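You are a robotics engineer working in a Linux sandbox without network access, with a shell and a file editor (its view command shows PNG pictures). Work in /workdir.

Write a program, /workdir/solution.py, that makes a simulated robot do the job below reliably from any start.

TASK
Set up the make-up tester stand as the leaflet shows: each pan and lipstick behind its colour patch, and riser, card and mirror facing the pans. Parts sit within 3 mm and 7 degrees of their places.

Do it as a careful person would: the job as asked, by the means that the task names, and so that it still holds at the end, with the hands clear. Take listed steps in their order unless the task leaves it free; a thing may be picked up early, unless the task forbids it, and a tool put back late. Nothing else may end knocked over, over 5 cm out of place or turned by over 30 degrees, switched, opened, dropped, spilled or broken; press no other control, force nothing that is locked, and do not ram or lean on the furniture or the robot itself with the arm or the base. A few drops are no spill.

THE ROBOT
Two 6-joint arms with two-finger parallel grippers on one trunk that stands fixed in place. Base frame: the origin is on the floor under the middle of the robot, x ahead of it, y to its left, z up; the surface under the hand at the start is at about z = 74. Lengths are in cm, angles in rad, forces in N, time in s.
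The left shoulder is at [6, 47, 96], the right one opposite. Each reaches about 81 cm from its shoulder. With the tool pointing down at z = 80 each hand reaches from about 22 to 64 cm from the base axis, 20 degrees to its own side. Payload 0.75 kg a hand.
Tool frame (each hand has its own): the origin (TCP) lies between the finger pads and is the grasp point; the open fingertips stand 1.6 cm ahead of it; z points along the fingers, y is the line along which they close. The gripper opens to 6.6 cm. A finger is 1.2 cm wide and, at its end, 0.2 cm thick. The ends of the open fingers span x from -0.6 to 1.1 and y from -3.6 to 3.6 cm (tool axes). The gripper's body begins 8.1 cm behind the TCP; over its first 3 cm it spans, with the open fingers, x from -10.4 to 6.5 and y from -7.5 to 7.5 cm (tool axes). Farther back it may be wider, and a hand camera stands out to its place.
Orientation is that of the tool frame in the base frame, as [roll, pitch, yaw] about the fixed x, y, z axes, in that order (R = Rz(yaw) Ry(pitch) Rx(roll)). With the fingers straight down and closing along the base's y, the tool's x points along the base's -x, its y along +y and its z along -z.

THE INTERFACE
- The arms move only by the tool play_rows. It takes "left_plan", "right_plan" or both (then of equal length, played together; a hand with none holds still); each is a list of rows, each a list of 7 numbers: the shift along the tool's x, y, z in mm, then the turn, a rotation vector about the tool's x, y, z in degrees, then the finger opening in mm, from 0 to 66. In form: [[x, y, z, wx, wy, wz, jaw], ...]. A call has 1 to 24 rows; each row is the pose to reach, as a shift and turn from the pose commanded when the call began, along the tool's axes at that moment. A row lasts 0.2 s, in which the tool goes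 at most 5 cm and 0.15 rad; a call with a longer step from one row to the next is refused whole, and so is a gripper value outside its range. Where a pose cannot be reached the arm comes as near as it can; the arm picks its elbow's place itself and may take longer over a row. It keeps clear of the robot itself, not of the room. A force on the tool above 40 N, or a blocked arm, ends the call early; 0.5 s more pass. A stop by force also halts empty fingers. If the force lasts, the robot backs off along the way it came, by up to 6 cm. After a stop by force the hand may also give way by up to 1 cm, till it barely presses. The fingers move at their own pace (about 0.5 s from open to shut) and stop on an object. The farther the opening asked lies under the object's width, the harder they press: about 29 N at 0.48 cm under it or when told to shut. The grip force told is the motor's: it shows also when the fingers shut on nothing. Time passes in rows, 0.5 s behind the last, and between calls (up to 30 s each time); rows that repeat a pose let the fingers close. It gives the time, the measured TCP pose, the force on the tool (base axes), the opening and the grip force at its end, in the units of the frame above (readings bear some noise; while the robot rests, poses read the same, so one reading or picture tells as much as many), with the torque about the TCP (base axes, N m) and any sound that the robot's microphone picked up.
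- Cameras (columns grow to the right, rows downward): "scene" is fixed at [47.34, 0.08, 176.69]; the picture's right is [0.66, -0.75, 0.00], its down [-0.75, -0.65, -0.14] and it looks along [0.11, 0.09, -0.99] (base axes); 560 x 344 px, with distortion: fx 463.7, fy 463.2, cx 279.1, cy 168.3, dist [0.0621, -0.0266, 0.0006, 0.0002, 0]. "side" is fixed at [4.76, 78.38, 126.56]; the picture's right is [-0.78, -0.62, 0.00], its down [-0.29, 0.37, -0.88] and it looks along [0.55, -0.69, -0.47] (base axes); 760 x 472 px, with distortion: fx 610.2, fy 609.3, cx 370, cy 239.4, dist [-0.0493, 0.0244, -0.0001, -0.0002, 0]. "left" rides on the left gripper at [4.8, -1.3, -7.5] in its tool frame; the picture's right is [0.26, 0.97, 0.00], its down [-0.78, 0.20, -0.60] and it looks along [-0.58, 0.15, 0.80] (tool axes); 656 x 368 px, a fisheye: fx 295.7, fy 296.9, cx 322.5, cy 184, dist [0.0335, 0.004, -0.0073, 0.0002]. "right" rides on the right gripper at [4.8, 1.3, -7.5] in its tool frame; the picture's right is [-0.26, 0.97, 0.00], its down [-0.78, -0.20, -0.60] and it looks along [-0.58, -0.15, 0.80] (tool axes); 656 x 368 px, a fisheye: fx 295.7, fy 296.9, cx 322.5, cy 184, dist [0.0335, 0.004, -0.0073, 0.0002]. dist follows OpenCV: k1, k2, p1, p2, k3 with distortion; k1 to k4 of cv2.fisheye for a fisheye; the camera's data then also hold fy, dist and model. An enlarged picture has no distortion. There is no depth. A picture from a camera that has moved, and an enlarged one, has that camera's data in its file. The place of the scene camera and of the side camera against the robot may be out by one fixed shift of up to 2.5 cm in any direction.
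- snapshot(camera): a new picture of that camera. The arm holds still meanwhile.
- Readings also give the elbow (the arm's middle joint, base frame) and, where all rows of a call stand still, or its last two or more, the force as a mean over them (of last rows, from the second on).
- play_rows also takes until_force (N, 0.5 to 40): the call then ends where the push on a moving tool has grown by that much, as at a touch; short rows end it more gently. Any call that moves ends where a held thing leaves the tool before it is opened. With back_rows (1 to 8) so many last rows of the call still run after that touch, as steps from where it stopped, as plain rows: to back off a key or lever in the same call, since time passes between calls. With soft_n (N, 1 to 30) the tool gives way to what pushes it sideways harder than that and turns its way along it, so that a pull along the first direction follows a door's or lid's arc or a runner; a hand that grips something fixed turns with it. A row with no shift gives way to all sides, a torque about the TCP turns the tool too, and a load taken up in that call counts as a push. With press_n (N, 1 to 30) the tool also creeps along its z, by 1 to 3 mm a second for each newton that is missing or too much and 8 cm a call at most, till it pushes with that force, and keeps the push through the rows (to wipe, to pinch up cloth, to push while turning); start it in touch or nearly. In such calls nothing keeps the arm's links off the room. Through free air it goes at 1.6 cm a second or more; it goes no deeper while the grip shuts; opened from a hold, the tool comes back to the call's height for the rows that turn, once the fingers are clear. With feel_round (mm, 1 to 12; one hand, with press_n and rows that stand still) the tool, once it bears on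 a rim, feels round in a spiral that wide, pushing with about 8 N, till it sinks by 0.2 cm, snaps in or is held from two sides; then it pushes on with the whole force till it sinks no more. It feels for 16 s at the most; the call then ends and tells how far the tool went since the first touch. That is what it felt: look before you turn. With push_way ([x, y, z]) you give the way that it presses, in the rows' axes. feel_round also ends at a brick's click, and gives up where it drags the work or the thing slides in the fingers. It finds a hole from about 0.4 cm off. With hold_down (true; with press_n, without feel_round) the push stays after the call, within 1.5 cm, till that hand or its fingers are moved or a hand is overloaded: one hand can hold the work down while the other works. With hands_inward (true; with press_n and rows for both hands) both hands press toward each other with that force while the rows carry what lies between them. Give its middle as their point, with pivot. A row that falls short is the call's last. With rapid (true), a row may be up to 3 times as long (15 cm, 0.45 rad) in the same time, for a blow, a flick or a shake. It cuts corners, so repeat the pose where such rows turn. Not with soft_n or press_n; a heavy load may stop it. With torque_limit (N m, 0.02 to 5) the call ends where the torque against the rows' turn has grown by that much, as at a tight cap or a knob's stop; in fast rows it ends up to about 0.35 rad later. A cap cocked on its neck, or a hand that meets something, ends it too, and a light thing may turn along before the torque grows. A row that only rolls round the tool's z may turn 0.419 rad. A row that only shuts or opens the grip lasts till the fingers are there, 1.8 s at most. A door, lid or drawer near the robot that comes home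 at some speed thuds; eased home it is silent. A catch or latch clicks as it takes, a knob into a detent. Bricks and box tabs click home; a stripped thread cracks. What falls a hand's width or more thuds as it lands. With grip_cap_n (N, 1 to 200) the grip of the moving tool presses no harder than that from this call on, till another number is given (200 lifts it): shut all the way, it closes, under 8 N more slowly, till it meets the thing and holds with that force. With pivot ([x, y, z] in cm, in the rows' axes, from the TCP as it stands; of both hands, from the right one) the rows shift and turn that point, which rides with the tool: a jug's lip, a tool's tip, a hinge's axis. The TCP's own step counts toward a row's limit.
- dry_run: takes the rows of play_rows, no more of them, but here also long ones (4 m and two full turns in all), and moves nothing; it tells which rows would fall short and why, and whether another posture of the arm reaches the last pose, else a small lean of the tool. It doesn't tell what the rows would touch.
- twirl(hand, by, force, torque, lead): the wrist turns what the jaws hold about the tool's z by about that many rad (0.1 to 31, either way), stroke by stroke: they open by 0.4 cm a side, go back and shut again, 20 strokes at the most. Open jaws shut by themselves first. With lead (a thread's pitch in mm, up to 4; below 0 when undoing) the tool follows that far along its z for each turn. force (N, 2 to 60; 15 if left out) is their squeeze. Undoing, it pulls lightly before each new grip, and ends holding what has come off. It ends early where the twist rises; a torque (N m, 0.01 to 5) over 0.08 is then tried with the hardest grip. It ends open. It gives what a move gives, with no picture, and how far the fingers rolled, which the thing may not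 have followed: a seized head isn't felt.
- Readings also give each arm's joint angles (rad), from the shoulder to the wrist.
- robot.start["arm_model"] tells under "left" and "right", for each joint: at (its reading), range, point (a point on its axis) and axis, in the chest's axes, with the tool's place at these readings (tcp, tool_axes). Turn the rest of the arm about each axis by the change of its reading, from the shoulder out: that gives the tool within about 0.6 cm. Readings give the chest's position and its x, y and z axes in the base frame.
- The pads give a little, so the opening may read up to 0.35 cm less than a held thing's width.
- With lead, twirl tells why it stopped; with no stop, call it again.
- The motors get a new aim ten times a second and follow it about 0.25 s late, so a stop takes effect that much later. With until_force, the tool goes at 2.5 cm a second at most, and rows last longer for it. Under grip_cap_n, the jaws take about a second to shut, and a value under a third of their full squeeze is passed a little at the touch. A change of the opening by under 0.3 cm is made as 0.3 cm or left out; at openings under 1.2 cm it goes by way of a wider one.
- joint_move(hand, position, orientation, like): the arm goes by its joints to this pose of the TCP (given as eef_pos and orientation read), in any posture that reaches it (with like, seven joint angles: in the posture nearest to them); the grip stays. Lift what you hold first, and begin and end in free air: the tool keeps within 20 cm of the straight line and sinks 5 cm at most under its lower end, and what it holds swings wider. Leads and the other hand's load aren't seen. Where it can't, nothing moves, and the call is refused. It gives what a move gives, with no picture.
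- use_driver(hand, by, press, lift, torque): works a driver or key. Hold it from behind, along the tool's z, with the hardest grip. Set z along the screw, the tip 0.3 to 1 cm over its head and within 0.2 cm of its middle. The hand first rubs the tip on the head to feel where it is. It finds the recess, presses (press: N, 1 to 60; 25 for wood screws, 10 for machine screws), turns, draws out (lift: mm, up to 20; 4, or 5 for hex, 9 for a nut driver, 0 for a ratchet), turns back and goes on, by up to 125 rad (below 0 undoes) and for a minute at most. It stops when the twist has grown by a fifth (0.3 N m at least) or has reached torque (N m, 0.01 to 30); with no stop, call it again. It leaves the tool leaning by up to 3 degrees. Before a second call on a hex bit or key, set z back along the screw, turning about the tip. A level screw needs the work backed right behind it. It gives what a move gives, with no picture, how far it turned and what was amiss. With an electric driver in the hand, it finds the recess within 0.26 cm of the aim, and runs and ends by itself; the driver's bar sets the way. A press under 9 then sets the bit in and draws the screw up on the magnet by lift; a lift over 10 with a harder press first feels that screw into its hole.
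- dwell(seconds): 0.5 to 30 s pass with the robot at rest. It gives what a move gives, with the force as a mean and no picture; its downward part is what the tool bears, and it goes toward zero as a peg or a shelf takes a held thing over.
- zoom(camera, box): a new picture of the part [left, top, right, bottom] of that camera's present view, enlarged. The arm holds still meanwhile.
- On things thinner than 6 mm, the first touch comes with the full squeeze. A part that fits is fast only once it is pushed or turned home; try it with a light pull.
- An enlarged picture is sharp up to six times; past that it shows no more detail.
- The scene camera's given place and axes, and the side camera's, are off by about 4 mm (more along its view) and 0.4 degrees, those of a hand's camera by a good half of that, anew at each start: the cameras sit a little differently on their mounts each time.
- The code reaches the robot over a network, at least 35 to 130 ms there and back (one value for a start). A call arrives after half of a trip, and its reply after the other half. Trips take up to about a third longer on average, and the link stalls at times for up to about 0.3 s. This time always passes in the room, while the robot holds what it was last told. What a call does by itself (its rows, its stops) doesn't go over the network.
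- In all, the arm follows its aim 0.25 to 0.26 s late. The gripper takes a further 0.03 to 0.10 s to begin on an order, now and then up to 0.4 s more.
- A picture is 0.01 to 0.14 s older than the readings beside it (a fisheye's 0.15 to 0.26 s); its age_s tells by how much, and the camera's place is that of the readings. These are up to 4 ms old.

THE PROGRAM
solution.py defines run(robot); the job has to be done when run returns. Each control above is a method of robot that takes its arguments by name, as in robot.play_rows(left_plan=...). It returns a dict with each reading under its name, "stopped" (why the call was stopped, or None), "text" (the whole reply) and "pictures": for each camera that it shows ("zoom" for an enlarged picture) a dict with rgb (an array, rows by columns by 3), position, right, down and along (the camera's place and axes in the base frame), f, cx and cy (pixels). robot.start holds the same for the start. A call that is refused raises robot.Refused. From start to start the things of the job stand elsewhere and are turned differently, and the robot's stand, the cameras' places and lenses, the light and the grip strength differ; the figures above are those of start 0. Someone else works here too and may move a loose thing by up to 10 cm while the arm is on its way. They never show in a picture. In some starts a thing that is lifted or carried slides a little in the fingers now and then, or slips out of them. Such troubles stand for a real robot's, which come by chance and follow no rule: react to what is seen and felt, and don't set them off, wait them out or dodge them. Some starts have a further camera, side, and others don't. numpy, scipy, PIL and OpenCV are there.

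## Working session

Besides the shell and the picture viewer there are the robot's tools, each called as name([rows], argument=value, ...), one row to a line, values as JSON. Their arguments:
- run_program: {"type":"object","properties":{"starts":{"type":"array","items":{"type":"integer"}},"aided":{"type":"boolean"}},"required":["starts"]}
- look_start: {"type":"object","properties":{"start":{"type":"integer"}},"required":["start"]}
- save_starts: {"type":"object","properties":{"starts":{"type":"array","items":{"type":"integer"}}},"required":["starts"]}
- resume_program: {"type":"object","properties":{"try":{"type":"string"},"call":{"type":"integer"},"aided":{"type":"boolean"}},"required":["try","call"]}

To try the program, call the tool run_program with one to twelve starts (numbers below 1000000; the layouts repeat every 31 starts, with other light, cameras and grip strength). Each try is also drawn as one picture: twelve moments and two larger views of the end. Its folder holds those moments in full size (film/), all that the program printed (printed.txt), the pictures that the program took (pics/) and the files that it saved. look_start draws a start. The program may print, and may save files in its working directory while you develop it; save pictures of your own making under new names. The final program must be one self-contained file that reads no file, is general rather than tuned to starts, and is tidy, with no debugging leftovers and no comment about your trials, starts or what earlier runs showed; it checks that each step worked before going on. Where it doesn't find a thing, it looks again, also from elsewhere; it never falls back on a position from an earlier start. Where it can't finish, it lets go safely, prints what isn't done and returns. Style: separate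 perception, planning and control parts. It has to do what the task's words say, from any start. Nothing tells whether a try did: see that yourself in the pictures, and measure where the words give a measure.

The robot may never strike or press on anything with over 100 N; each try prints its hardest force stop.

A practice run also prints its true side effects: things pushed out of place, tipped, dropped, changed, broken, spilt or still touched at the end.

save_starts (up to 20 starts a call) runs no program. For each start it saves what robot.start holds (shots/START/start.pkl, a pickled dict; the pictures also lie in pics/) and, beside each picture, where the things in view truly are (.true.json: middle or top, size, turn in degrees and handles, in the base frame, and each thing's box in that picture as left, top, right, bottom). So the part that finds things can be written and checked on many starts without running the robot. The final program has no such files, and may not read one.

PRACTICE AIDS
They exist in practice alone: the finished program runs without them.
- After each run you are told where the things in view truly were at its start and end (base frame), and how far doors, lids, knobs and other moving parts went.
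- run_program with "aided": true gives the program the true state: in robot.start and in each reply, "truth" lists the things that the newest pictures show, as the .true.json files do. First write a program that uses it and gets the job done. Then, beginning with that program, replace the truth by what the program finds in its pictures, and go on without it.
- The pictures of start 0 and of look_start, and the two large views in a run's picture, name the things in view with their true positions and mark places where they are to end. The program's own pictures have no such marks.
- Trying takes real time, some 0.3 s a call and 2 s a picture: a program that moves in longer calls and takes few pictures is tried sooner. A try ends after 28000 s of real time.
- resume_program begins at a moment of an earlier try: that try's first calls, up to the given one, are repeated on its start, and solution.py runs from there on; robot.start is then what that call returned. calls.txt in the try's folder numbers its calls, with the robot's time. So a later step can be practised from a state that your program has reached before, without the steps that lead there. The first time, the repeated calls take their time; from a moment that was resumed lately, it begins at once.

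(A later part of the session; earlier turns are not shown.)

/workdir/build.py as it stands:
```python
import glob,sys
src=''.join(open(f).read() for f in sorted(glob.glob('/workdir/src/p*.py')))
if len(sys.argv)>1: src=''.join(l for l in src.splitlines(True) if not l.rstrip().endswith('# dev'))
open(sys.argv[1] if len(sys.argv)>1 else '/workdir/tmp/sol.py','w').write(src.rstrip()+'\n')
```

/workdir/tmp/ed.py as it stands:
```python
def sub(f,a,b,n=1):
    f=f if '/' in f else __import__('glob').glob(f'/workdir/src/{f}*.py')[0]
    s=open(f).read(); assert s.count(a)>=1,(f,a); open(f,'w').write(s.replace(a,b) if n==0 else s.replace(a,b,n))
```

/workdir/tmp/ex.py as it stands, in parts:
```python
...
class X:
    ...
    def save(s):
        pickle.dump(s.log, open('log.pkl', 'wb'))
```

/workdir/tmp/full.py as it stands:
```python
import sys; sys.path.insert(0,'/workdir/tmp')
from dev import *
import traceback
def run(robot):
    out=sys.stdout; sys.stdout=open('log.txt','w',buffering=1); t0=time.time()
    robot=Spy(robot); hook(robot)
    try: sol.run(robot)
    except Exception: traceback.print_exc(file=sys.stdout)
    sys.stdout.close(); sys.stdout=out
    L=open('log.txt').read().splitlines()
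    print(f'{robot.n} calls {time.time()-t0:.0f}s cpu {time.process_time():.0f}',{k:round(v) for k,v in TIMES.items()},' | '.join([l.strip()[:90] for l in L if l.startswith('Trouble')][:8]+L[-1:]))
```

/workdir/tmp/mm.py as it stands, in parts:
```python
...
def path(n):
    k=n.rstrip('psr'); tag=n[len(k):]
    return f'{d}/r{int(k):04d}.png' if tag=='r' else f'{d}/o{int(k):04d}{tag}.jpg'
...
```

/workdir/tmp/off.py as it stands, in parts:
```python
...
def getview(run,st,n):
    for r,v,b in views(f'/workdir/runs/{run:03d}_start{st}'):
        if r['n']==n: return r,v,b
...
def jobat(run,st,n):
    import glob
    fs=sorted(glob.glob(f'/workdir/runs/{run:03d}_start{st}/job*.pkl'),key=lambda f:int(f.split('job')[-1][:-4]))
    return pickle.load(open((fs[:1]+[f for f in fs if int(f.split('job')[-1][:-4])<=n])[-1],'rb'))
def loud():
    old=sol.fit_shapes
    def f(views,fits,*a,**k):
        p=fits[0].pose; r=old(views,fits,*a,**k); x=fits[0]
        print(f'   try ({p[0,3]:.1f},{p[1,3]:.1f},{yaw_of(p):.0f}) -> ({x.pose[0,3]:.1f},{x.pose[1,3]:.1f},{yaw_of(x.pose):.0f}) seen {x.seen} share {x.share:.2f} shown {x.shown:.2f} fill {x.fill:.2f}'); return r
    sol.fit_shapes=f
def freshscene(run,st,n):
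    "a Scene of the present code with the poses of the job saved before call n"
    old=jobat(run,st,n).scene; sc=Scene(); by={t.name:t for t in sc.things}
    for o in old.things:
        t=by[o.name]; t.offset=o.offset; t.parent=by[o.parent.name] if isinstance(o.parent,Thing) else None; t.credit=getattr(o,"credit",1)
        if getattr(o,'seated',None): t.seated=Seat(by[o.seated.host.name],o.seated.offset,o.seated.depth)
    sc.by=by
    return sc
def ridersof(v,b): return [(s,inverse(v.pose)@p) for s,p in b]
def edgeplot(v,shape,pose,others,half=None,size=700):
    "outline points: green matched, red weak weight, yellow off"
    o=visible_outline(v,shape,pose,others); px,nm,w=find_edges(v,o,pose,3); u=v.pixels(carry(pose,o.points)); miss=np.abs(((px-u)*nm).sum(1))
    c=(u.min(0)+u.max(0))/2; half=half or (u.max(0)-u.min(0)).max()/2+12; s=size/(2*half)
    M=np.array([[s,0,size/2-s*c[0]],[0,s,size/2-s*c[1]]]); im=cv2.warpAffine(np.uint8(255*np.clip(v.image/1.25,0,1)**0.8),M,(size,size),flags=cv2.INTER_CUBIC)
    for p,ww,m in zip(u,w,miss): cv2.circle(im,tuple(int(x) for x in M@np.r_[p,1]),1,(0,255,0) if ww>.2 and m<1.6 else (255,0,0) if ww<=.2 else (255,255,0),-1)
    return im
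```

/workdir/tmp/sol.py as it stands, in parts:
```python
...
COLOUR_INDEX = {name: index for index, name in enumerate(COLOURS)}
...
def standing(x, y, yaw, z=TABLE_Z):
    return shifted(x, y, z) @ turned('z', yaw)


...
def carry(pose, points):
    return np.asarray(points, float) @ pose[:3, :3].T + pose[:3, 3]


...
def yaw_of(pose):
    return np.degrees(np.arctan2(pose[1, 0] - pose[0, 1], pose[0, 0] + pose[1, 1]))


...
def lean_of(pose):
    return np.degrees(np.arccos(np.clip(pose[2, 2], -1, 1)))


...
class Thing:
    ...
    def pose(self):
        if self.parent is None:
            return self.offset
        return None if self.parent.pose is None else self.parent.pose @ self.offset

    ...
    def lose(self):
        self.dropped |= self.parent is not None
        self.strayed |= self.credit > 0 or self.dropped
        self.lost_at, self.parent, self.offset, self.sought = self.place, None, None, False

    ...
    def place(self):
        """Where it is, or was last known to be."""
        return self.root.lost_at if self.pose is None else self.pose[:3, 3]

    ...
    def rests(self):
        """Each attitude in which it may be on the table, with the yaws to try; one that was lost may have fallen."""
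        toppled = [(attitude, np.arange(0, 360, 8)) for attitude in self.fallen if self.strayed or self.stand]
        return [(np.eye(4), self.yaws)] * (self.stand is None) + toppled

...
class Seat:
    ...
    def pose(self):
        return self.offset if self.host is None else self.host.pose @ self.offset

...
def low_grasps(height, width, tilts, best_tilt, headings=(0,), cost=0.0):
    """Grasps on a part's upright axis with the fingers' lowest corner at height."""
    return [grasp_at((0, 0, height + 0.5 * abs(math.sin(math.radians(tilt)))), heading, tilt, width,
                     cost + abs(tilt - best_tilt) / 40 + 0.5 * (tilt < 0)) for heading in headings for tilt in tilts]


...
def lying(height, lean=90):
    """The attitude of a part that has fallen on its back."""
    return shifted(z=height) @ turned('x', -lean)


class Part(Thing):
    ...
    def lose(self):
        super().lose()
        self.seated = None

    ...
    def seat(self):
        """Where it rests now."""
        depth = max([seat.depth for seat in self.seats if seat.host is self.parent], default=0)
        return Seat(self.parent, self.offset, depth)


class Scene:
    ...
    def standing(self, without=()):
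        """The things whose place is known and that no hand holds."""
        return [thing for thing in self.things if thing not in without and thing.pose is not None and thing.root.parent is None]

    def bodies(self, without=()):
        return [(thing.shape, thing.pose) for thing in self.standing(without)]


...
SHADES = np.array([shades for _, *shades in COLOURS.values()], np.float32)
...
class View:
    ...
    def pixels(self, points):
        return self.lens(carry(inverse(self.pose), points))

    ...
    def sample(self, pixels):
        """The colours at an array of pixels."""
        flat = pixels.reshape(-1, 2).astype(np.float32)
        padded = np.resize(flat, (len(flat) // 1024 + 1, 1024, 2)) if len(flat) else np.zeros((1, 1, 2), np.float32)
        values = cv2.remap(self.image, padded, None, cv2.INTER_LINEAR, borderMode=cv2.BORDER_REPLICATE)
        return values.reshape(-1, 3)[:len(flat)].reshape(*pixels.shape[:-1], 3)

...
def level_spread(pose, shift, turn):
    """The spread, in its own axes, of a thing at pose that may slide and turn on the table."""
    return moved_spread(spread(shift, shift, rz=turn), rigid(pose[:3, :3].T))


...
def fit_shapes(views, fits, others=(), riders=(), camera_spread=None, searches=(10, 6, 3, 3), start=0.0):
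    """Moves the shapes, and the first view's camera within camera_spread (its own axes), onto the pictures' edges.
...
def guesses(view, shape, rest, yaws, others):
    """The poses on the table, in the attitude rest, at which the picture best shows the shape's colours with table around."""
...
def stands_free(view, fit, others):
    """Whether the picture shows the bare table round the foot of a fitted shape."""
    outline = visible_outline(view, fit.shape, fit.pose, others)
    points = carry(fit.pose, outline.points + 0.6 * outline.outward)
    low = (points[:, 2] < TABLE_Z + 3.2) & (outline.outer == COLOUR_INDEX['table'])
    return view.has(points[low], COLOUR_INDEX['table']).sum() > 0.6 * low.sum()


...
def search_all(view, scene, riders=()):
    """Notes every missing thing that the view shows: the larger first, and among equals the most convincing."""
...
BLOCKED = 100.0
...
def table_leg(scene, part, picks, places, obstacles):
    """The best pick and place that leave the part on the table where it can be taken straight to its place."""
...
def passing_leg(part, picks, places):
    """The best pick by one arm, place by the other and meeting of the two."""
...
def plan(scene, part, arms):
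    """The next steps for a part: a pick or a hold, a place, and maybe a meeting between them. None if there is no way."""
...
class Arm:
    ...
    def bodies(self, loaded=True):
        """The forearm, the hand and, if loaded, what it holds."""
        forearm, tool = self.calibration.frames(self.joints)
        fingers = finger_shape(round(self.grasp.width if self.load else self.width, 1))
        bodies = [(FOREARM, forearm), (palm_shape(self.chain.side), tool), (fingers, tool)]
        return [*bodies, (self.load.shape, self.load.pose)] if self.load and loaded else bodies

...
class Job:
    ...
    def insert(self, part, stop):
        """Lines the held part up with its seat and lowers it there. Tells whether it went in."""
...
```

```bash
cd /workdir && for s in 110 112; do sed -n '/DROPPED/,$p' runs/034_start$s/log.txt | cut -c1-160 | head -24 ; echo; done; cat tmp/pv.py tmp/raw.py
```

```text
DROPPED purple lipstick 65
Trouble: the purple lipstick slipped out of the fingers.
  look 72 l 0.07cm 0.1d base:1.0/1.0/644 1.0s
  found 72  2.5s
  look 74 l 0.13cm 0.2d base:1.0/0.9/697 0.7s
  found 74 purpleL(41.4,16.4,-130) 0.8s
purple lipstick cost 100.0 None None
  look 76 l 0.15cm 0.1d base:0.6/1.0/636 redL:0.2/0.3/56 mirror:0.3/0.3/188 1.0s
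Trouble: no way was found for the purple lipstick.
purple lipstick cost 100.0 None None
  look 78 l 0.02cm 0.1d base:0.6/1.0/633 mirror:0.3/0.3/144 1.0s
Trouble: no way was found for the purple lipstick.
purple lipstick cost 100.0 None None
  look 80 l 0.02cm 0.0d base:0.6/1.0/633 mirror:0.4/0.5/134 1.0s
Trouble: no way was found for the purple lipstick.
purple lipstick cost 100.0 None None
  look 82 l 0.01cm 0.1d base:0.6/1.0/635 mirror:0.4/0.3/135 1.0s
Trouble: no way was found for the purple lipstick.
purple lipstick cost 100.0 None None
  look 84 l 0.01cm 0.0d base:0.6/1.0/638 mirror:0.4/0.5/134 1.0s
Trouble: no way was found for the purple lipstick.
purple lipstick cost 100.0 None None
  look 86 l 0.03cm 0.1d base:0.6/1.0/635 mirror:0.2/1.0/117 1.9s
Trouble: no way was found for the purple lipstick.

DROPPED mirror 32
Trouble: the mirror slipped out of the fingers.
  look 39 r 0.00cm 0.0d base:0.4/0.9/850 leaflet:0.3/0.8/44 2.1s
  found 39  6.7s
  look 41 r 0.00cm 0.0d base:0.5/0.9/882 redL:0.4/0.5/198 2.0s
  found 41  6.5s
  look 44 l 0.11cm 0.2d base:0.8/1.0/661 0.6s
  found 44  5.2s
  look 47 r 0.16cm 0.3d base:0.7/0.9/362 0.8s
  found 47  6.0s
  look 49 r 0.22cm 0.2d base:0.8/1.0/496 0.7s
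  found 49  6.5s
  look 52 l 0.43cm 0.1d base:0.6/0.9/741 leaflet:0.3/0.8/79 roseL:0.2/0.1/171 1.0s
  found 52  5.0s
  look 55 r 0.13cm 0.2d base:0.8/0.9/309 0.6s
  found 55  6.7s
  look 58 l 0.05cm 0.3d base:0.6/0.8/463 0.8s
  found 58  7.0s
  look 61 r 0.00cm 0.0d base:0.4/0.9/788 1.8s
  found 61  7.4s
  look 64 l 0.06cm 0.1d base:0.8/1.0/637 0.4s
  found 64  4.9s
  look 67 r 0.11cm 0.4d base:0.9/0.9/650 0.8s
  found 67  5.1s

import sys; sys.path.insert(0,'/workdir/tmp')
from off import *
# pv.py RUN START n n sSTART n.. : whole views with all fits drawn
run,st=int(sys.argv[1]),int(sys.argv[2]); sc=Scene(); by={t.name:t for t in sc.things}; ims=[]; A=sys.argv[3:]; k=sum(a[0]!='s' for a in A); S=520 if k<=4 else 420
for a in A:
    if a[0]=='s': st=int(a[1:]); continue
    n=int(a); L=load(f'/workdir/runs/{run:03d}_start{st}/looks.pkl')
    r,v,b=getview(run,st,n); B=[(by[k].shape,f[0]) for k,f in r['fits'].items()]+[(by[p['part']].shape,p['pose']) for p in L if n in p.get('ns',())]
    im=Image.fromarray(overlay(v,B,[TABLE,*b])); im.thumbnail((S,S)); ims.append(np.pad(np.asarray(im),((0,S-im.size[1]),(0,S-im.size[0]),(0,0))))
while len(ims)%2 and len(ims)>3: ims.append(0*ims[0])
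Image.fromarray(np.hstack(ims) if len(ims)<4 else np.vstack([np.hstack(ims[:len(ims)//2]),np.hstack(ims[len(ims)//2:])])).save('/workdir/tmp/m.png')
import sys; sys.path.insert(0,'/workdir/tmp')
from PIL import Image, ImageDraw
import glob
# raw.py RUN START n n sSTART n ...
run=int(sys.argv[1]); st=sys.argv[2]; ims=[]
for a in sys.argv[3:]:
    if a[0]=='s': st=a[1:]; continue
    im=Image.open(f'/workdir/runs/{run:03d}_start{st}/r{int(a):04d}.png').convert('RGB'); im.thumbnail((440,440)); ImageDraw.Draw(im).text((4,4),f'{st}:{a}',fill=(255,0,0)); ims.append(im)
c=min(len(ims),3); rws=(len(ims)+c-1)//c; M=Image.new('RGB',(440*c,440*rws))
for i,im in enumerate(ims): M.paste(im,(440*(i%c),440*(i//c)))
M.save('/workdir/tmp/m.png')
```

```bash
cd /workdir && python3 tmp/raw.py 34 110 74 76 s112 39 41 47 52
```

```text
(no output)
```

View /workdir/tmp/m.png

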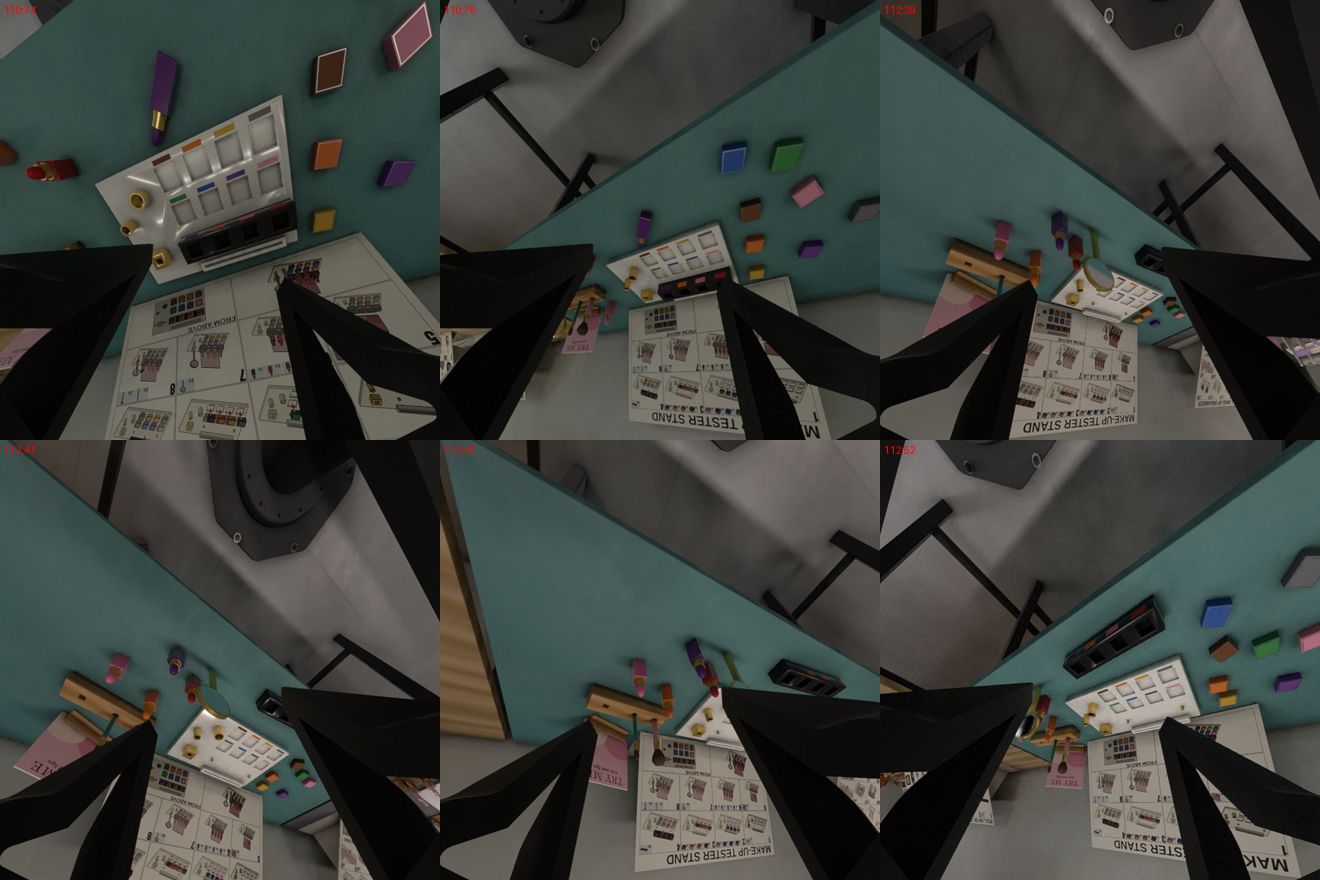

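```bash
cd /workdir && cat > tmp/e.py <<'EOF'
from ed import sub
sub('p25',"2.6), [lying(0.4)])","2.6), [lying(0.4), UPRIGHT])")
sub('p25',"2.6), [lying(0.6, 86.7)])","2.6), [lying(0.6, 86.7), UPRIGHT])")
sub('p25',"2.6), [lying(0.38)])","2.6), [lying(0.38), UPRIGHT])")
sub('p25',"return [(np.eye(4), self.yaws)] * (self.stand is None) + toppled","return [(UPRIGHT, self.yaws)] * (self.stand is None) + toppled")
sub('p25',"of another\n","of another\nUPRIGHT = np.eye(4)\n")
sub('p25',"fallen lists the attitudes in which it may lie on the table.","fallen lists the attitudes in which it may end up on the table when it is dropped.")
sub('p25',"low_grasps(2.3, 1.86, range(-40, 61, 5), 25)","low_grasps(2.3, 1.86, (*range(-40, 61, 5), 70, 80, 90), 25)")
sub('p50','''def table_leg(scene, part, picks, places, obstacles):
    """The best pick and place that leave the part on the table where it can be taken straight to its place."""
''','''def table_leg(scene, part, picks, places, obstacles):
    """The best pick and place that leave the part on the table where it can be taken straight to its place."""
    legs = (resting_leg(scene, part, rest, picks, places, obstacles) for rest, _ in part.rests if not (part.stand and rest is UPRIGHT))
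    return next((leg for leg in legs if leg[1]), (BLOCKED, None))


def resting_leg(scene, part, rest, picks, places, obstacles):
    """A table_leg that leaves the part in the attitude rest."""
''')
sub('p50','''    best_cost, best, rest = BLOCKED, None, part.rests[0][0]
    rest = shifted''','''    best_cost, best, period = BLOCKED, None, part.period if rest is UPRIGHT else 360
    rest = shifted''')
sub('p50',"360 if part.stand else part.period, 45)","period, 45)")
sub('p50','''        other_cost, other = passing_leg(part, picks, places) if part.stand else table_leg(scene, part, picks, places, obstacles)
''','''        other_cost, other = passing_leg(part, picks, places) if part.stand else (BLOCKED, None)
        if not part.stand or part.parent is None and not (steps or other):
            other_cost, other = table_leg(scene, part, picks, places, obstacles)
''')
EOF
cd tmp && python3 e.py && cd .. && python3 build.py && cat > tmp/x9.py <<'EOF'
import sys; sys.path.insert(0,'/workdir/tmp')
from off import *
def fresh(run,st,n):
    job=jobat(run,st,n); old=job.scene; sc=freshscene(run,st,n); sc.trodden={sc.by[t.name]:v for t,v in old.trodden.items()}; return job,sc
def show(c,steps): return round(c,2),steps and [(s.arm.name,round(180-lean_of(s.grasp.pose)),s.seat.pose[:3,3].round(1),s.seat.pose[:3,2].round(1)) for s in steps[:2]],steps and len(steps)
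if __name__=='__main__':
  for st,n0,n,name in ((110,60,74,'purple lipstick'),(112,20,41,'mirror'),(112,20,39,'mirror')):
    job,sc=fresh(34,st,n0); r,v,b=getview(34,st,n); P=sc.by[name]; P.dropped=True; P.lose(); t=time.time()
    search_all(v,sc,ridersof(v,b)); print(name,None if P.pose is None else (P.pose[:3,3].round(1),P.pose[:3,2].round(1)),P.perched,time.time()-t)
    if P.pose is not None: print(show(*plan(sc,P,job.arms)),time.time()-t)
EOF
python3 tmp/x9.py
```

```text
purple lipstick (array([41.4, 16.4, 74.9]), array([ 0.8, -0.6,  0. ])) False 0.8023598194122314
(np.float64(2.73), [('left', 70, array([41.4, 16.4, 74.9]), array([ 0.8, -0.6,  0. ])), ('left', 70, array([59.5, 12.5, 77. ]), array([0., 0., 1.]))], 2) 0.887486457824707
mirror None False 23.243905782699585
mirror None False 23.417733907699585
```

```bash
cd /workdir && cat > tmp/x10.py <<'EOF'
from x9 import *
loud()
for n in (41,39):
    job,sc=fresh(34,112,20); r,v,b=getview(34,112,n); P=sc.by['mirror']; P.dropped=True; P.lose(); t=time.time()
    hiding=[*sc.bodies(),*b]
    print([ (p[:2,3].round(1),round(yaw_of(p))) for p in guesses(v,P.shape,UPRIGHT,np.arange(0,360,8),hiding)],time.time()-t)
    for x,y in ((44,0),(43,1),(42,0),(43,-1)):
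      for yaw in (-90,-60,90):
        f=Fit(P.shape,standing(x,y,yaw),level_spread(np.eye(4),1.5,15)); sol.fit_shapes([v],[f],[TABLE,*sc.bodies()],ridersof(v,b),None,FAR)
EOF
python3 tmp/x10.py
```

```text
[(array([58.5, -7.5]), -24), (array([57.5, -9. ]), -104), (array([59., -8.]), -152), (array([53. , -8.5]), 112), (array([ 58.5, -14. ]), 0)] 1.9667818546295166
   try (44.0,0.0,-90) -> (43.9,-0.1,-91) seen 317 share 0.33 shown 1.00 fill 0.14
   try (44.0,0.0,-60) -> (43.9,-0.1,-91) seen 317 share 0.34 shown 1.00 fill 0.14
   try (44.0,0.0,90) -> (43.9,-0.1,89) seen 211 share 0.24 shown 1.00 fill 0.05
   try (43.0,1.0,-90) -> (43.9,-0.1,-91) seen 317 share 0.33 shown 1.00 fill 0.14
   try (43.0,1.0,-60) -> (43.9,-0.1,-91) seen 317 share 0.34 shown 1.00 fill 0.14
   try (43.0,1.0,90) -> (43.9,-0.1,89) seen 211 share 0.24 shown 1.00 fill 0.05
   try (42.0,0.0,-90) -> (43.9,-0.1,-91) seen 317 share 0.33 shown 1.00 fill 0.14
   try (42.0,0.0,-60) -> (43.9,-0.1,-91) seen 317 share 0.34 shown 1.00 fill 0.14
   try (42.0,0.0,90) -> (43.9,-0.1,89) seen 211 share 0.24 shown 1.00 fill 0.05
   try (43.0,-1.0,-90) -> (43.9,-0.1,-91) seen 317 share 0.33 shown 1.00 fill 0.14
   try (43.0,-1.0,-60) -> (43.9,-0.1,-91) seen 317 share 0.34 shown 1.00 fill 0.14
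   try (43.0,-1.0,90) -> (43.9,-0.1,89) seen 211 share 0.24 shown 1.00 fill 0.05
[(array([51. , -9.5]), 112), (array([ 51., -12.]), 112), (array([ 56. , -10.5]), -128), (array([ 50. , -10.5]), 72), (array([50. , -8.5]), 120)] 1.976200819015503
   try (44.0,0.0,-90) -> (43.9,-0.0,-92) seen 321 share 0.67 shown 1.00 fill 0.24
   try (44.0,0.0,-60) -> (43.9,-0.0,-92) seen 321 share 0.67 shown 1.00 fill 0.24
   try (44.0,0.0,90) -> (43.9,-0.0,86) seen 223 share 0.61 shown 1.00 fill 0.10
   try (43.0,1.0,-90) -> (43.9,-0.0,-92) seen 321 share 0.67 shown 1.00 fill 0.24
   try (43.0,1.0,-60) -> (43.9,-0.0,-92) seen 321 share 0.67 shown 1.00 fill 0.24
   try (43.0,1.0,90) -> (43.9,-0.0,86) seen 223 share 0.61 shown 1.00 fill 0.10
   try (42.0,0.0,-90) -> (43.9,-0.0,-92) seen 321 share 0.67 shown 1.00 fill 0.24
   try (42.0,0.0,-60) -> (43.9,-0.0,-92) seen 321 share 0.66 shown 1.00 fill 0.24
   try (42.0,0.0,90) -> (43.9,-0.0,86) seen 223 share 0.61 shown 1.00 fill 0.10
   try (43.0,-1.0,-90) -> (43.9,-0.0,-92) seen 321 share 0.67 shown 1.00 fill 0.24
   try (43.0,-1.0,-60) -> (43.9,-0.0,-92) seen 321 share 0.66 shown 1.00 fill 0.24
   try (43.0,-1.0,90) -> (43.9,-0.0,86) seen 223 share 0.61 shown 1.00 fill 0.10
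```

```bash
cd /workdir && cat src/p00_head.py | sed -n 18,43p; cat > tmp/x10.py <<'EOF'
from x9 import *
ims=[]
for n in (41,39,47):
    job,sc=fresh(34,112,20); r,v,b=getview(34,112,n); P=sc.by['mirror']; P.dropped=True; P.lose()
    f=Fit(P.shape,standing(44,0,-90),level_spread(np.eye(4),1.5,15)); sol.fit_shapes([v],[f],[TABLE,*sc.bodies()],ridersof(v,b),None,FAR)
    pts=carry(f.pose,[(0,0,z) for z in (1,2,3,4,5,6)]+[(2.75*np.cos(a),-0.33,9.9+2.75*np.sin(a)) for a in (0,1.5,3)])
    print(v.sample(v.pixels(pts)).round(2).tolist()); ims.append(edgeplot(v,P.shape,f.pose,[TABLE,*sc.bodies(),*b],size=420))
Image.fromarray(np.hstack(ims)).save('tmp/m.png')
EOF
python3 tmp/x10.py
```

```text
    'table': ((0.38, 0.57, 0.58), 0.25, 1.3),
    'glass': ((0.38, 0.57, 0.58), 0.2, 1.3),
    'white': ((1.00, 1.00, 1.00), 0.5, 1.7),
    'shade': ((0.55, 0.58, 0.58), 0.4, 1.35),
    'black': ((0.20, 0.21, 0.21), 0.1, 1.4),
    'brass': ((0.90, 0.77, 0.34), 0.2, 1.5),
    'wood': ((0.85, 0.65, 0.42), 0.25, 1.2),
    'blue': ((0.26, 0.43, 0.77), 0.14, 1.3),
    'brown': ((0.50, 0.34, 0.24), 0.14, 1.3),
    'gold': ((0.92, 0.75, 0.29), 0.14, 1.3),
    'green': ((0.30, 0.63, 0.36), 0.14, 1.3),
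    'grey': ((0.49, 0.51, 0.53), 0.14, 1.3),
    'orange': ((0.96, 0.50, 0.21), 0.14, 1.3),
    'pink': ((0.96, 0.62, 0.73), 0.14, 1.3),
    'purple': ((0.52, 0.33, 0.70), 0.14, 1.3),
    'red': ((0.80, 0.19, 0.21), 0.14, 1.3),
    'rose': ((0.92, 0.46, 0.63), 0.14, 1.3),
    'card': ((0.95, 0.72, 0.81), 0.35, 1.2),
    'blush': ((0.88, 0.54, 0.67), 0.35, 1.2),
    'cream': ((0.92, 0.83, 0.80), 0.35, 1.2),
    'petrol': ((0.20, 0.50, 0.52), 0.25, 1.2),
    'hair': ((0.42, 0.32, 0.25), 0.14, 1.3),
}
COLOUR_INDEX = {name: index for index, name in enumerate(COLOURS)}


[[0.27000001072883606, 0.3700000047683716, 0.2199999988079071], [0.2800000011920929, 0.38999998569488525, 0.2199999988079071], [0.28999999165534973, 0.38999998569488525, 0.23000000417232513], [0.28999999165534973, 0.38999998569488525, 0.2199999988079071], [0.28999999165534973, 0.38999998569488525, 0.2199999988079071], [0.28999999165534973, 0.3799999952316284, 0.2199999988079071], [0.3499999940395355, 0.4099999964237213, 0.25], [0.44999998807907104, 0.4699999988079071, 0.28999999165534973], [0.3100000023841858, 0.46000000834465027, 0.4000000059604645]]
[[0.25999999046325684, 0.36000001430511475, 0.18000000715255737], [0.2800000011920929, 0.3700000047683716, 0.18000000715255737], [0.2800000011920929, 0.3700000047683716, 0.18000000715255737], [0.2800000011920929, 0.36000001430511475, 0.17000000178813934], [0.28999999165534973, 0.3499999940395355, 0.1599999964237213], [0.2800000011920929, 0.3400000035762787, 0.1599999964237213], [0.4699999988079071, 0.47999998927116394, 0.3100000023841858], [0.6000000238418579, 0.550000011920929, 0.3499999940395355], [0.6299999952316284, 0.6499999761581421, 0.6100000143051147]]
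[[0.25, 0.33000001311302185, 0.1599999964237213], [0.27000001072883606, 0.36000001430511475, 0.17000000178813934], [0.25999999046325684, 0.3499999940395355, 0.1599999964237213], [0.25999999046325684, 0.3199999928474426, 0.15000000596046448], [0.25, 0.30000001192092896, 0.14000000059604645], [0.2199999988079071, 0.25999999046325684, 0.11999999731779099], [0.10999999940395355, 0.14000000059604645, 0.12999999523162842], [0.09000000357627869, 0.09000000357627869, 0.07999999821186066], [0.10000000149011612, 0.10999999940395355, 0.10999999940395355]]
```

View /workdir/tmp/m.png

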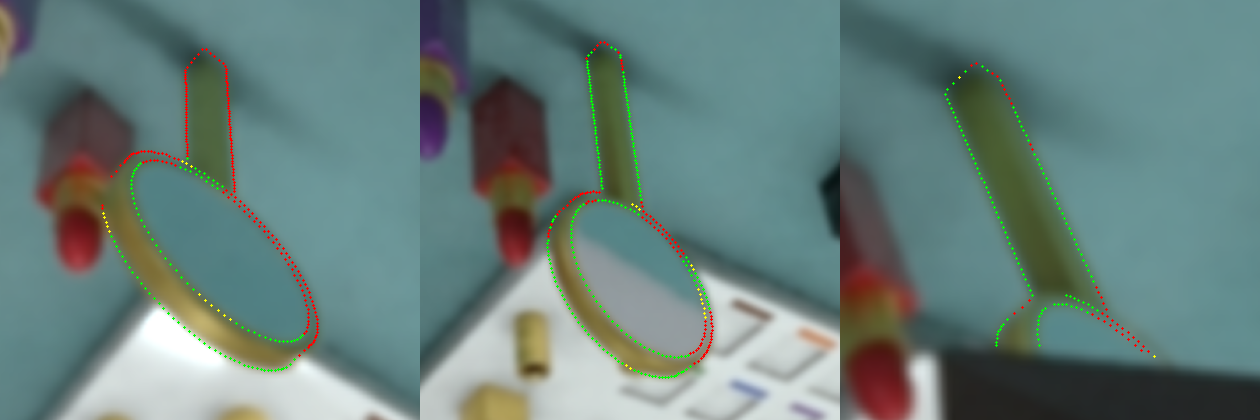

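```bash
cd /workdir && cat tmp/bench.py | head -40; cat tmp/st3.py | head -40
```

```text
# share/fill of all recorded part fits of a run at their recorded poses, with the present code: bench.py RUN tag
import sys,glob; sys.path.insert(0,'/workdir/tmp')
from off import *
import multiprocessing as mp
S={t.name:t for t in Scene().things}
def one(d):
    L=load(d+'/looks.pkl'); cams={r['n']:r for r in L if 'cam' in r}; raw=dict(load(d+'/cams.pkl')); out=[]; cache={}
    for rec in L:
        if 'part' not in rec: continue
        name=rec['part']; vs=[]; oth=[]; things={}
        for n in rec['ns']:
            if n not in cache:
                p=dict(raw[n]); p['rgb']=np.asarray(Image.open(f"{d}/r{n:04d}.png")); cache={k:v for k,v in cache.items() if abs(k-n)<6}; cache[n]=sol.View(p); cache[n].pose=cams[n]['cam']
            r=cams[n]; vs.append(cache[n]); things={**r['fits'],**things}
            if len(out)<1e9: oth+=[(palm_shape(-1 if r['arm']=='left' else 1),r['riders'][1]),(finger_shape(round(r['width'],1)),r['riders'][2])]
        oth+=[(S[k].shape,f[0]) for k,f in things.items() if k!=name]
        f=Fit(S[name].shape,rec['pose'],spread(.05,.05,.05,.5,.5,.5)); fit_shapes(vs,[f],[TABLE,*oth],searches=(3,))
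        out.append((int(d.split('start')[1]),rec['ns'][0],name,f.share,f.fill,f.seen))
    return out
if __name__=='__main__':
    R=sum(mp.Pool(2).map(one,sorted(glob.glob('/workdir/runs/%03d_*'%int(sys.argv[1])))),[]); pickle.dump(R,open(f'/workdir/tmp/bench_{sys.argv[2]}.pkl','wb'))
    for name in S:
        a=np.array([r[3:5] for r in R if r[2]==name])
        if len(a): print(f'{name:16s}{len(a):4d} share',np.percentile(a[:,0],[0,5,25,50]).round(2),'fill',np.percentile(a[:,1],[0,5,25,50]).round(2))
# offline replay of the survey looks of a full run: st3.py RUN
from st2 import *
def one(d):
    i=int(d.split('start')[1]); fs=sorted(glob.glob(d+'/job*.pkl'),key=lambda f:int(f.split('job')[-1][:-4]))
    if not fs: return ''
    old=pickle.load(open(fs[0],'rb')).scene; out=[]; last=int(fs[0].split('job')[-1][:-4]); t=time.time()
    S=Scene(); S.settle(S.base,old.base.pose); S.settle(S.leaflet,old.leaflet.pose)
    job=types.SimpleNamespace(scene=S,other=lambda a:types.SimpleNamespace(bodies=lambda:[]))
    for k,(r,v,b) in enumerate(views(d)):
        if r['n']>last: break
        sol.Job.take_in(job,v,FA(r,b),(14,8,4,3))
        if k>=1: out.append(f"{i} {r['n']} "+errors(S,i))
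        if k>=3 and not S.missing: break
    return '\n'.join(out[:1]+out[-1:])+f' {time.time()-t:.0f}s'
if __name__=='__main__':
    print('\n'.join(mp.Pool(2).map(one,sorted(glob.glob('/workdir/runs/%03d_*'%int(sys.argv[1]))))))
```

```bash
cd /workdir && rm -rf tmp/src_ctx11a && cp -r src tmp/src_ctx11a && time python3 tmp/bench.py 30 old | tail -9 && cat > tmp/e.py <<'EOF'
from ed import sub
sub('p30','''np.maximum(SHADES[colour], 0.5 * bool(glint))
''','''np.maximum(SHADES[colour], 0.5 * bool(glint))
    if np.any(colour == BRASS):
        red = np.clip(pixels[..., 0] / (pixels[..., 1] + 1e-3) * rgb[..., 1], TARNISH * rgb[..., 0], rgb[..., 0])
        rgb = np.where((np.asarray(colour)[..., None] == BRASS) & (True, False, False), red[..., None], rgb)
''')
sub('p30',"PALE_WORTH = 0.3","BRASS, TARNISH = COLOUR_INDEX['brass'], 0.68  # brass loses red where it mirrors the table\nPALE_WORTH = 0.3")
EOF
cd tmp && python3 e.py && cd .. && python3 build.py && time python3 tmp/bench.py 30 new | tail -9
```

```text
riser             77 share [0.42 0.47 0.55 0.66] fill [0.61 0.81 0.92 0.95]
card             108 share [0.34 0.68 0.8  0.87] fill [0.34 0.7  0.82 0.9 ]
purple lipstick   64 share [0.47 0.6  0.64 0.67] fill [0.64 0.69 0.75 0.8 ]
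orange lipstick   56 share [0.44 0.48 0.55 0.64] fill [0.52 0.55 0.61 0.7 ]
rose lipstick     60 share [0.33 0.43 0.52 0.57] fill [0.61 0.69 0.8  0.85]
red lipstick      54 share [0.47 0.49 0.56 0.67] fill [0.45 0.48 0.55 0.67]
mirror            94 share [0.33 0.51 0.61 0.69] fill [0.42 0.59 0.83 0.89]
big brush         66 share [0.54 0.57 0.63 0.68] fill [0.65 0.67 0.86 0.91]
slim brush        74 share [0.22 0.36 0.52 0.64] fill [0.33 0.49 0.62 0.73]
riser             77 share [0.42 0.47 0.55 0.66] fill [0.61 0.81 0.92 0.95]
card             108 share [0.34 0.68 0.8  0.87] fill [0.34 0.7  0.82 0.9 ]
purple lipstick   64 share [0.47 0.6  0.64 0.67] fill [0.64 0.69 0.75 0.8 ]
orange lipstick   56 share [0.43 0.48 0.55 0.64] fill [0.52 0.55 0.61 0.7 ]
rose lipstick     60 share [0.33 0.44 0.52 0.57] fill [0.61 0.69 0.8  0.85]
red lipstick      54 share [0.47 0.5  0.56 0.67] fill [0.46 0.48 0.55 0.67]
mirror            94 share [0.37 0.52 0.63 0.71] fill [0.47 0.66 0.85 0.92]
big brush         66 share [0.55 0.58 0.63 0.69] fill [0.65 0.67 0.87 0.92]
slim brush        74 share [0.22 0.36 0.52 0.65] fill [0.33 0.49 0.62 0.76]
real	0m42.733s
user	1m19.763s
sys	0m1.494s

real	0m42.827s
user	1m20.080s
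sys	0m1.504s
```

```bash
cd /workdir && cat > tmp/e.py <<'EOF'
from ed import sub
sub('p25',"""        toppled = [(attitude, np.arange(0, 360, 8)) for attitude in self.fallen if self.strayed or self.stand]
        return [(UPRIGHT, self.yaws)] * (self.stand is None) + toppled
""","""        attitudes = self.fallen if self.stand else [UPRIGHT, *self.fallen * self.strayed]
        return [(attitude, self.yaws if attitude is UPRIGHT else np.arange(0, 360, 8)) for attitude in attitudes]
""")
EOF
cd tmp && python3 e.py && cd .. && python3 build.py && python3 tmp/x9.py; python3 tmp/st3.py 30 | cut -c1-200; cp tmp/full.py solution.py
```

```text
purple lipstick (array([41.4, 16.4, 74.9]), array([ 0.8, -0.6,  0. ])) False 0.8393807411193848
(np.float64(2.73), [('left', 70, array([41.4, 16.4, 74.9]), array([ 0.8, -0.6,  0. ])), ('left', 70, array([59.5, 12.5, 77. ]), array([0., 0., 1.]))], 2) 0.925307035446167
mirror None False 24.79161787033081
mirror None False 24.0860435962677
101 13 holder:-- greenP:-- purpleP:-- pinkP:-- riser:0.0cm/180 riser e0.0 [card 70.5,-16.0,-102 e0.0] roseL:-- redL:--
101 24 riser:0.1cm/-180 riser e0.0 [card 70.6,-16.1,-99 e0.0] [mirror 57.4,-18.6,-97 e0.0] 24s
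102 12 holder:-- foot:-- greyP:-- riser e0.0 purpleL:--
102 20 riser e0.0 [card 70.4,-13.9,-72 e0.0] redL:0.0cm/19 [mirror 56.5,-20.0,-89 e0.0] 25s
103 13 holder:-- foot:-- pinkP:-- greyP:38.4cm/12 riser:0.2cm/180 riser e0.0 purpleL:--
103 21 greyP:38.5cm/8 riser:0.2cm/180 riser e0.0 [card 63.7,-17.1,-81 e0.0] [mirror 53.2,-16.1,-93 e0.0] 22s
104 13 holder:-- foot:-- pinkP:-- riser:0.1cm/180 riser e0.0 purpleL:--
104 19 riser:0.3cm/-180 riser e0.0 [card 63.2,-16.6,-65 e0.0] [mirror 50.7,-19.1,-107 e0.0] 21s
106 13 holder:-- foot:-- greenP:-- riser:0.1cm/180 riser e0.0 purpleL:-- orangeL:-- roseL:--
106 21 riser:0.2cm/180 riser e0.0 [card 59.2,-18.4,-70 e0.0] roseL:-- [mirror 49.1,-19.0,-92 e0.0] 24s
109 12 holder:-- greyP:-- riser:-- [card 69.3,-17.8,-126 e0.0] purpleL:--
109 22 riser e0.0 [card 69.1,-17.6,-128 e0.0] [mirror 57.8,-20.4,-85 e0.0] 24s
118 13 foot:-- pinkP:-- riser e0.0 roseL:-- [mirror 51.4,-19.6,-91 e0.0]
118 21 riser e0.0 [card 58.6,-18.0,-97 e0.0] [mirror 51.5,-19.7,-91 e0.0] 19s
91 13 riser:0.1cm/-179 riser e0.0 [card 71.0,-10.8,-121 e0.0] purpleL:-- orangeL:-- roseL:-- redL:-- [mirror 57.4,-13.9,-75 e0.0]
91 19 riser:0.1cm/-179 riser e0.0 [card 71.1,-10.8,-120 e0.0] [mirror 57.6,-13.9,-75 e0.0] 16s
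92 13 foot:-- greenP:-- pinkP:-- riser:0.1cm/-180 riser e0.0 purpleL:-- [mirror 55.8,-16.8,-96 e0.0]
92 19 riser:0.1cm/-179 riser e0.0 [card 68.5,-16.3,-86 e0.0] [mirror 55.8,-16.8,-96 e0.0] 18s
95 13 holder:-- purpleP:-- pinkP:-- riser e0.0 [card 68.6,-15.7,-80 e0.0] purpleL:-- orangeL:-- roseL:-- redL:--
95 24 greyP:27.4cm/43 riser e0.0 [card 68.4,-15.7,-83 e0.0] [mirror 49.2,-19.4,-94 e0.0] 24s
96 13 holder:-- foot:-- greyP:-- riser:--
96 31 riser e0.0 [card 64.4,-16.2,-123 e0.0] [mirror 55.6,-18.5,-83 e0.0] 39s
98 13 greenP:-- pinkP:-- greyP:-- riser e0.0 [card 64.1,-9.2,-85 e0.0] purpleL:-- orangeL:-- roseL:-- [mirror 53.3,-11.8,-83 e0.0]
98 23 riser e0.0 [card 64.4,-9.2,-78 e0.0] [mirror 53.4,-11.7,-83 e0.0] 17s
```

```bash
cd /workdir && cat > tmp/x10.py <<'EOF'
from x9 import *
loud()
for n in (41,39,47,49,55):
    job,sc=fresh(34,112,20); r,v,b=getview(34,112,n); P=sc.by['mirror']; P.dropped=True; P.lose(); t=time.time()
    hiding=[*sc.bodies(),*b]
    print(n,[ (p[:2,3].round(1).tolist(),round(yaw_of(p))) for p in guesses(v,P.shape,UPRIGHT,P.yaws,hiding)],round(time.time()-t))
    f=Fit(P.shape,standing(44,0,-90),level_spread(np.eye(4),1.5,15)); sol.fit_shapes([v],[f],[TABLE,*sc.bodies()],ridersof(v,b),None,FAR)
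    print(stands_free(v,f,[TABLE,*hiding]))
EOF
python3 tmp/x10.py
```

```text
41 [([58.5, -7.5], -22), ([57.5, -9.0], -105), ([59.0, -8.0], -150), ([53.0, -8.5], 112), ([58.5, -14.0], 0)] 2
   try (44.0,0.0,-90) -> (43.9,-0.1,-92) seen 315 share 0.63 shown 1.00 fill 0.74
True
39 [([40.0, -4.0], 45), ([40.0, -4.0], -135), ([51.0, -9.5], 112), ([41.0, -3.0], 45), ([50.0, -10.5], 75)] 2
   try (44.0,0.0,-90) -> (43.9,-0.0,-92) seen 321 share 0.70 shown 1.00 fill 0.92
True
47 [([51.0, -13.0], 82), ([57.0, -12.5], -105), ([56.0, -13.5], -98), ([41.0, -5.5], 68), ([58.0, -11.0], -8)] 2
   try (44.0,0.0,-90) -> (43.8,0.0,-93) seen 158 share 0.83 shown 0.28 fill 0.95
True
49 [([44.0, -0.5], -105), ([44.0, -0.5], 82), ([43.5, -3.0], -112), ([43.0, -5.0], -112), ([42.5, -7.0], 75)] 2
   try (44.0,0.0,-90) -> (43.9,0.2,-91) seen 188 share 0.70 shown 1.00 fill 0.87
True
55 [([42.0, -6.5], 75), ([41.5, -8.5], 75), ([42.5, -5.5], -120), ([51.5, -13.0], 68), ([41.5, -8.5], -105)] 2
   try (44.0,0.0,-90) -> (43.9,-0.1,-98) seen 116 share 0.63 shown 0.29 fill 0.94
True
```

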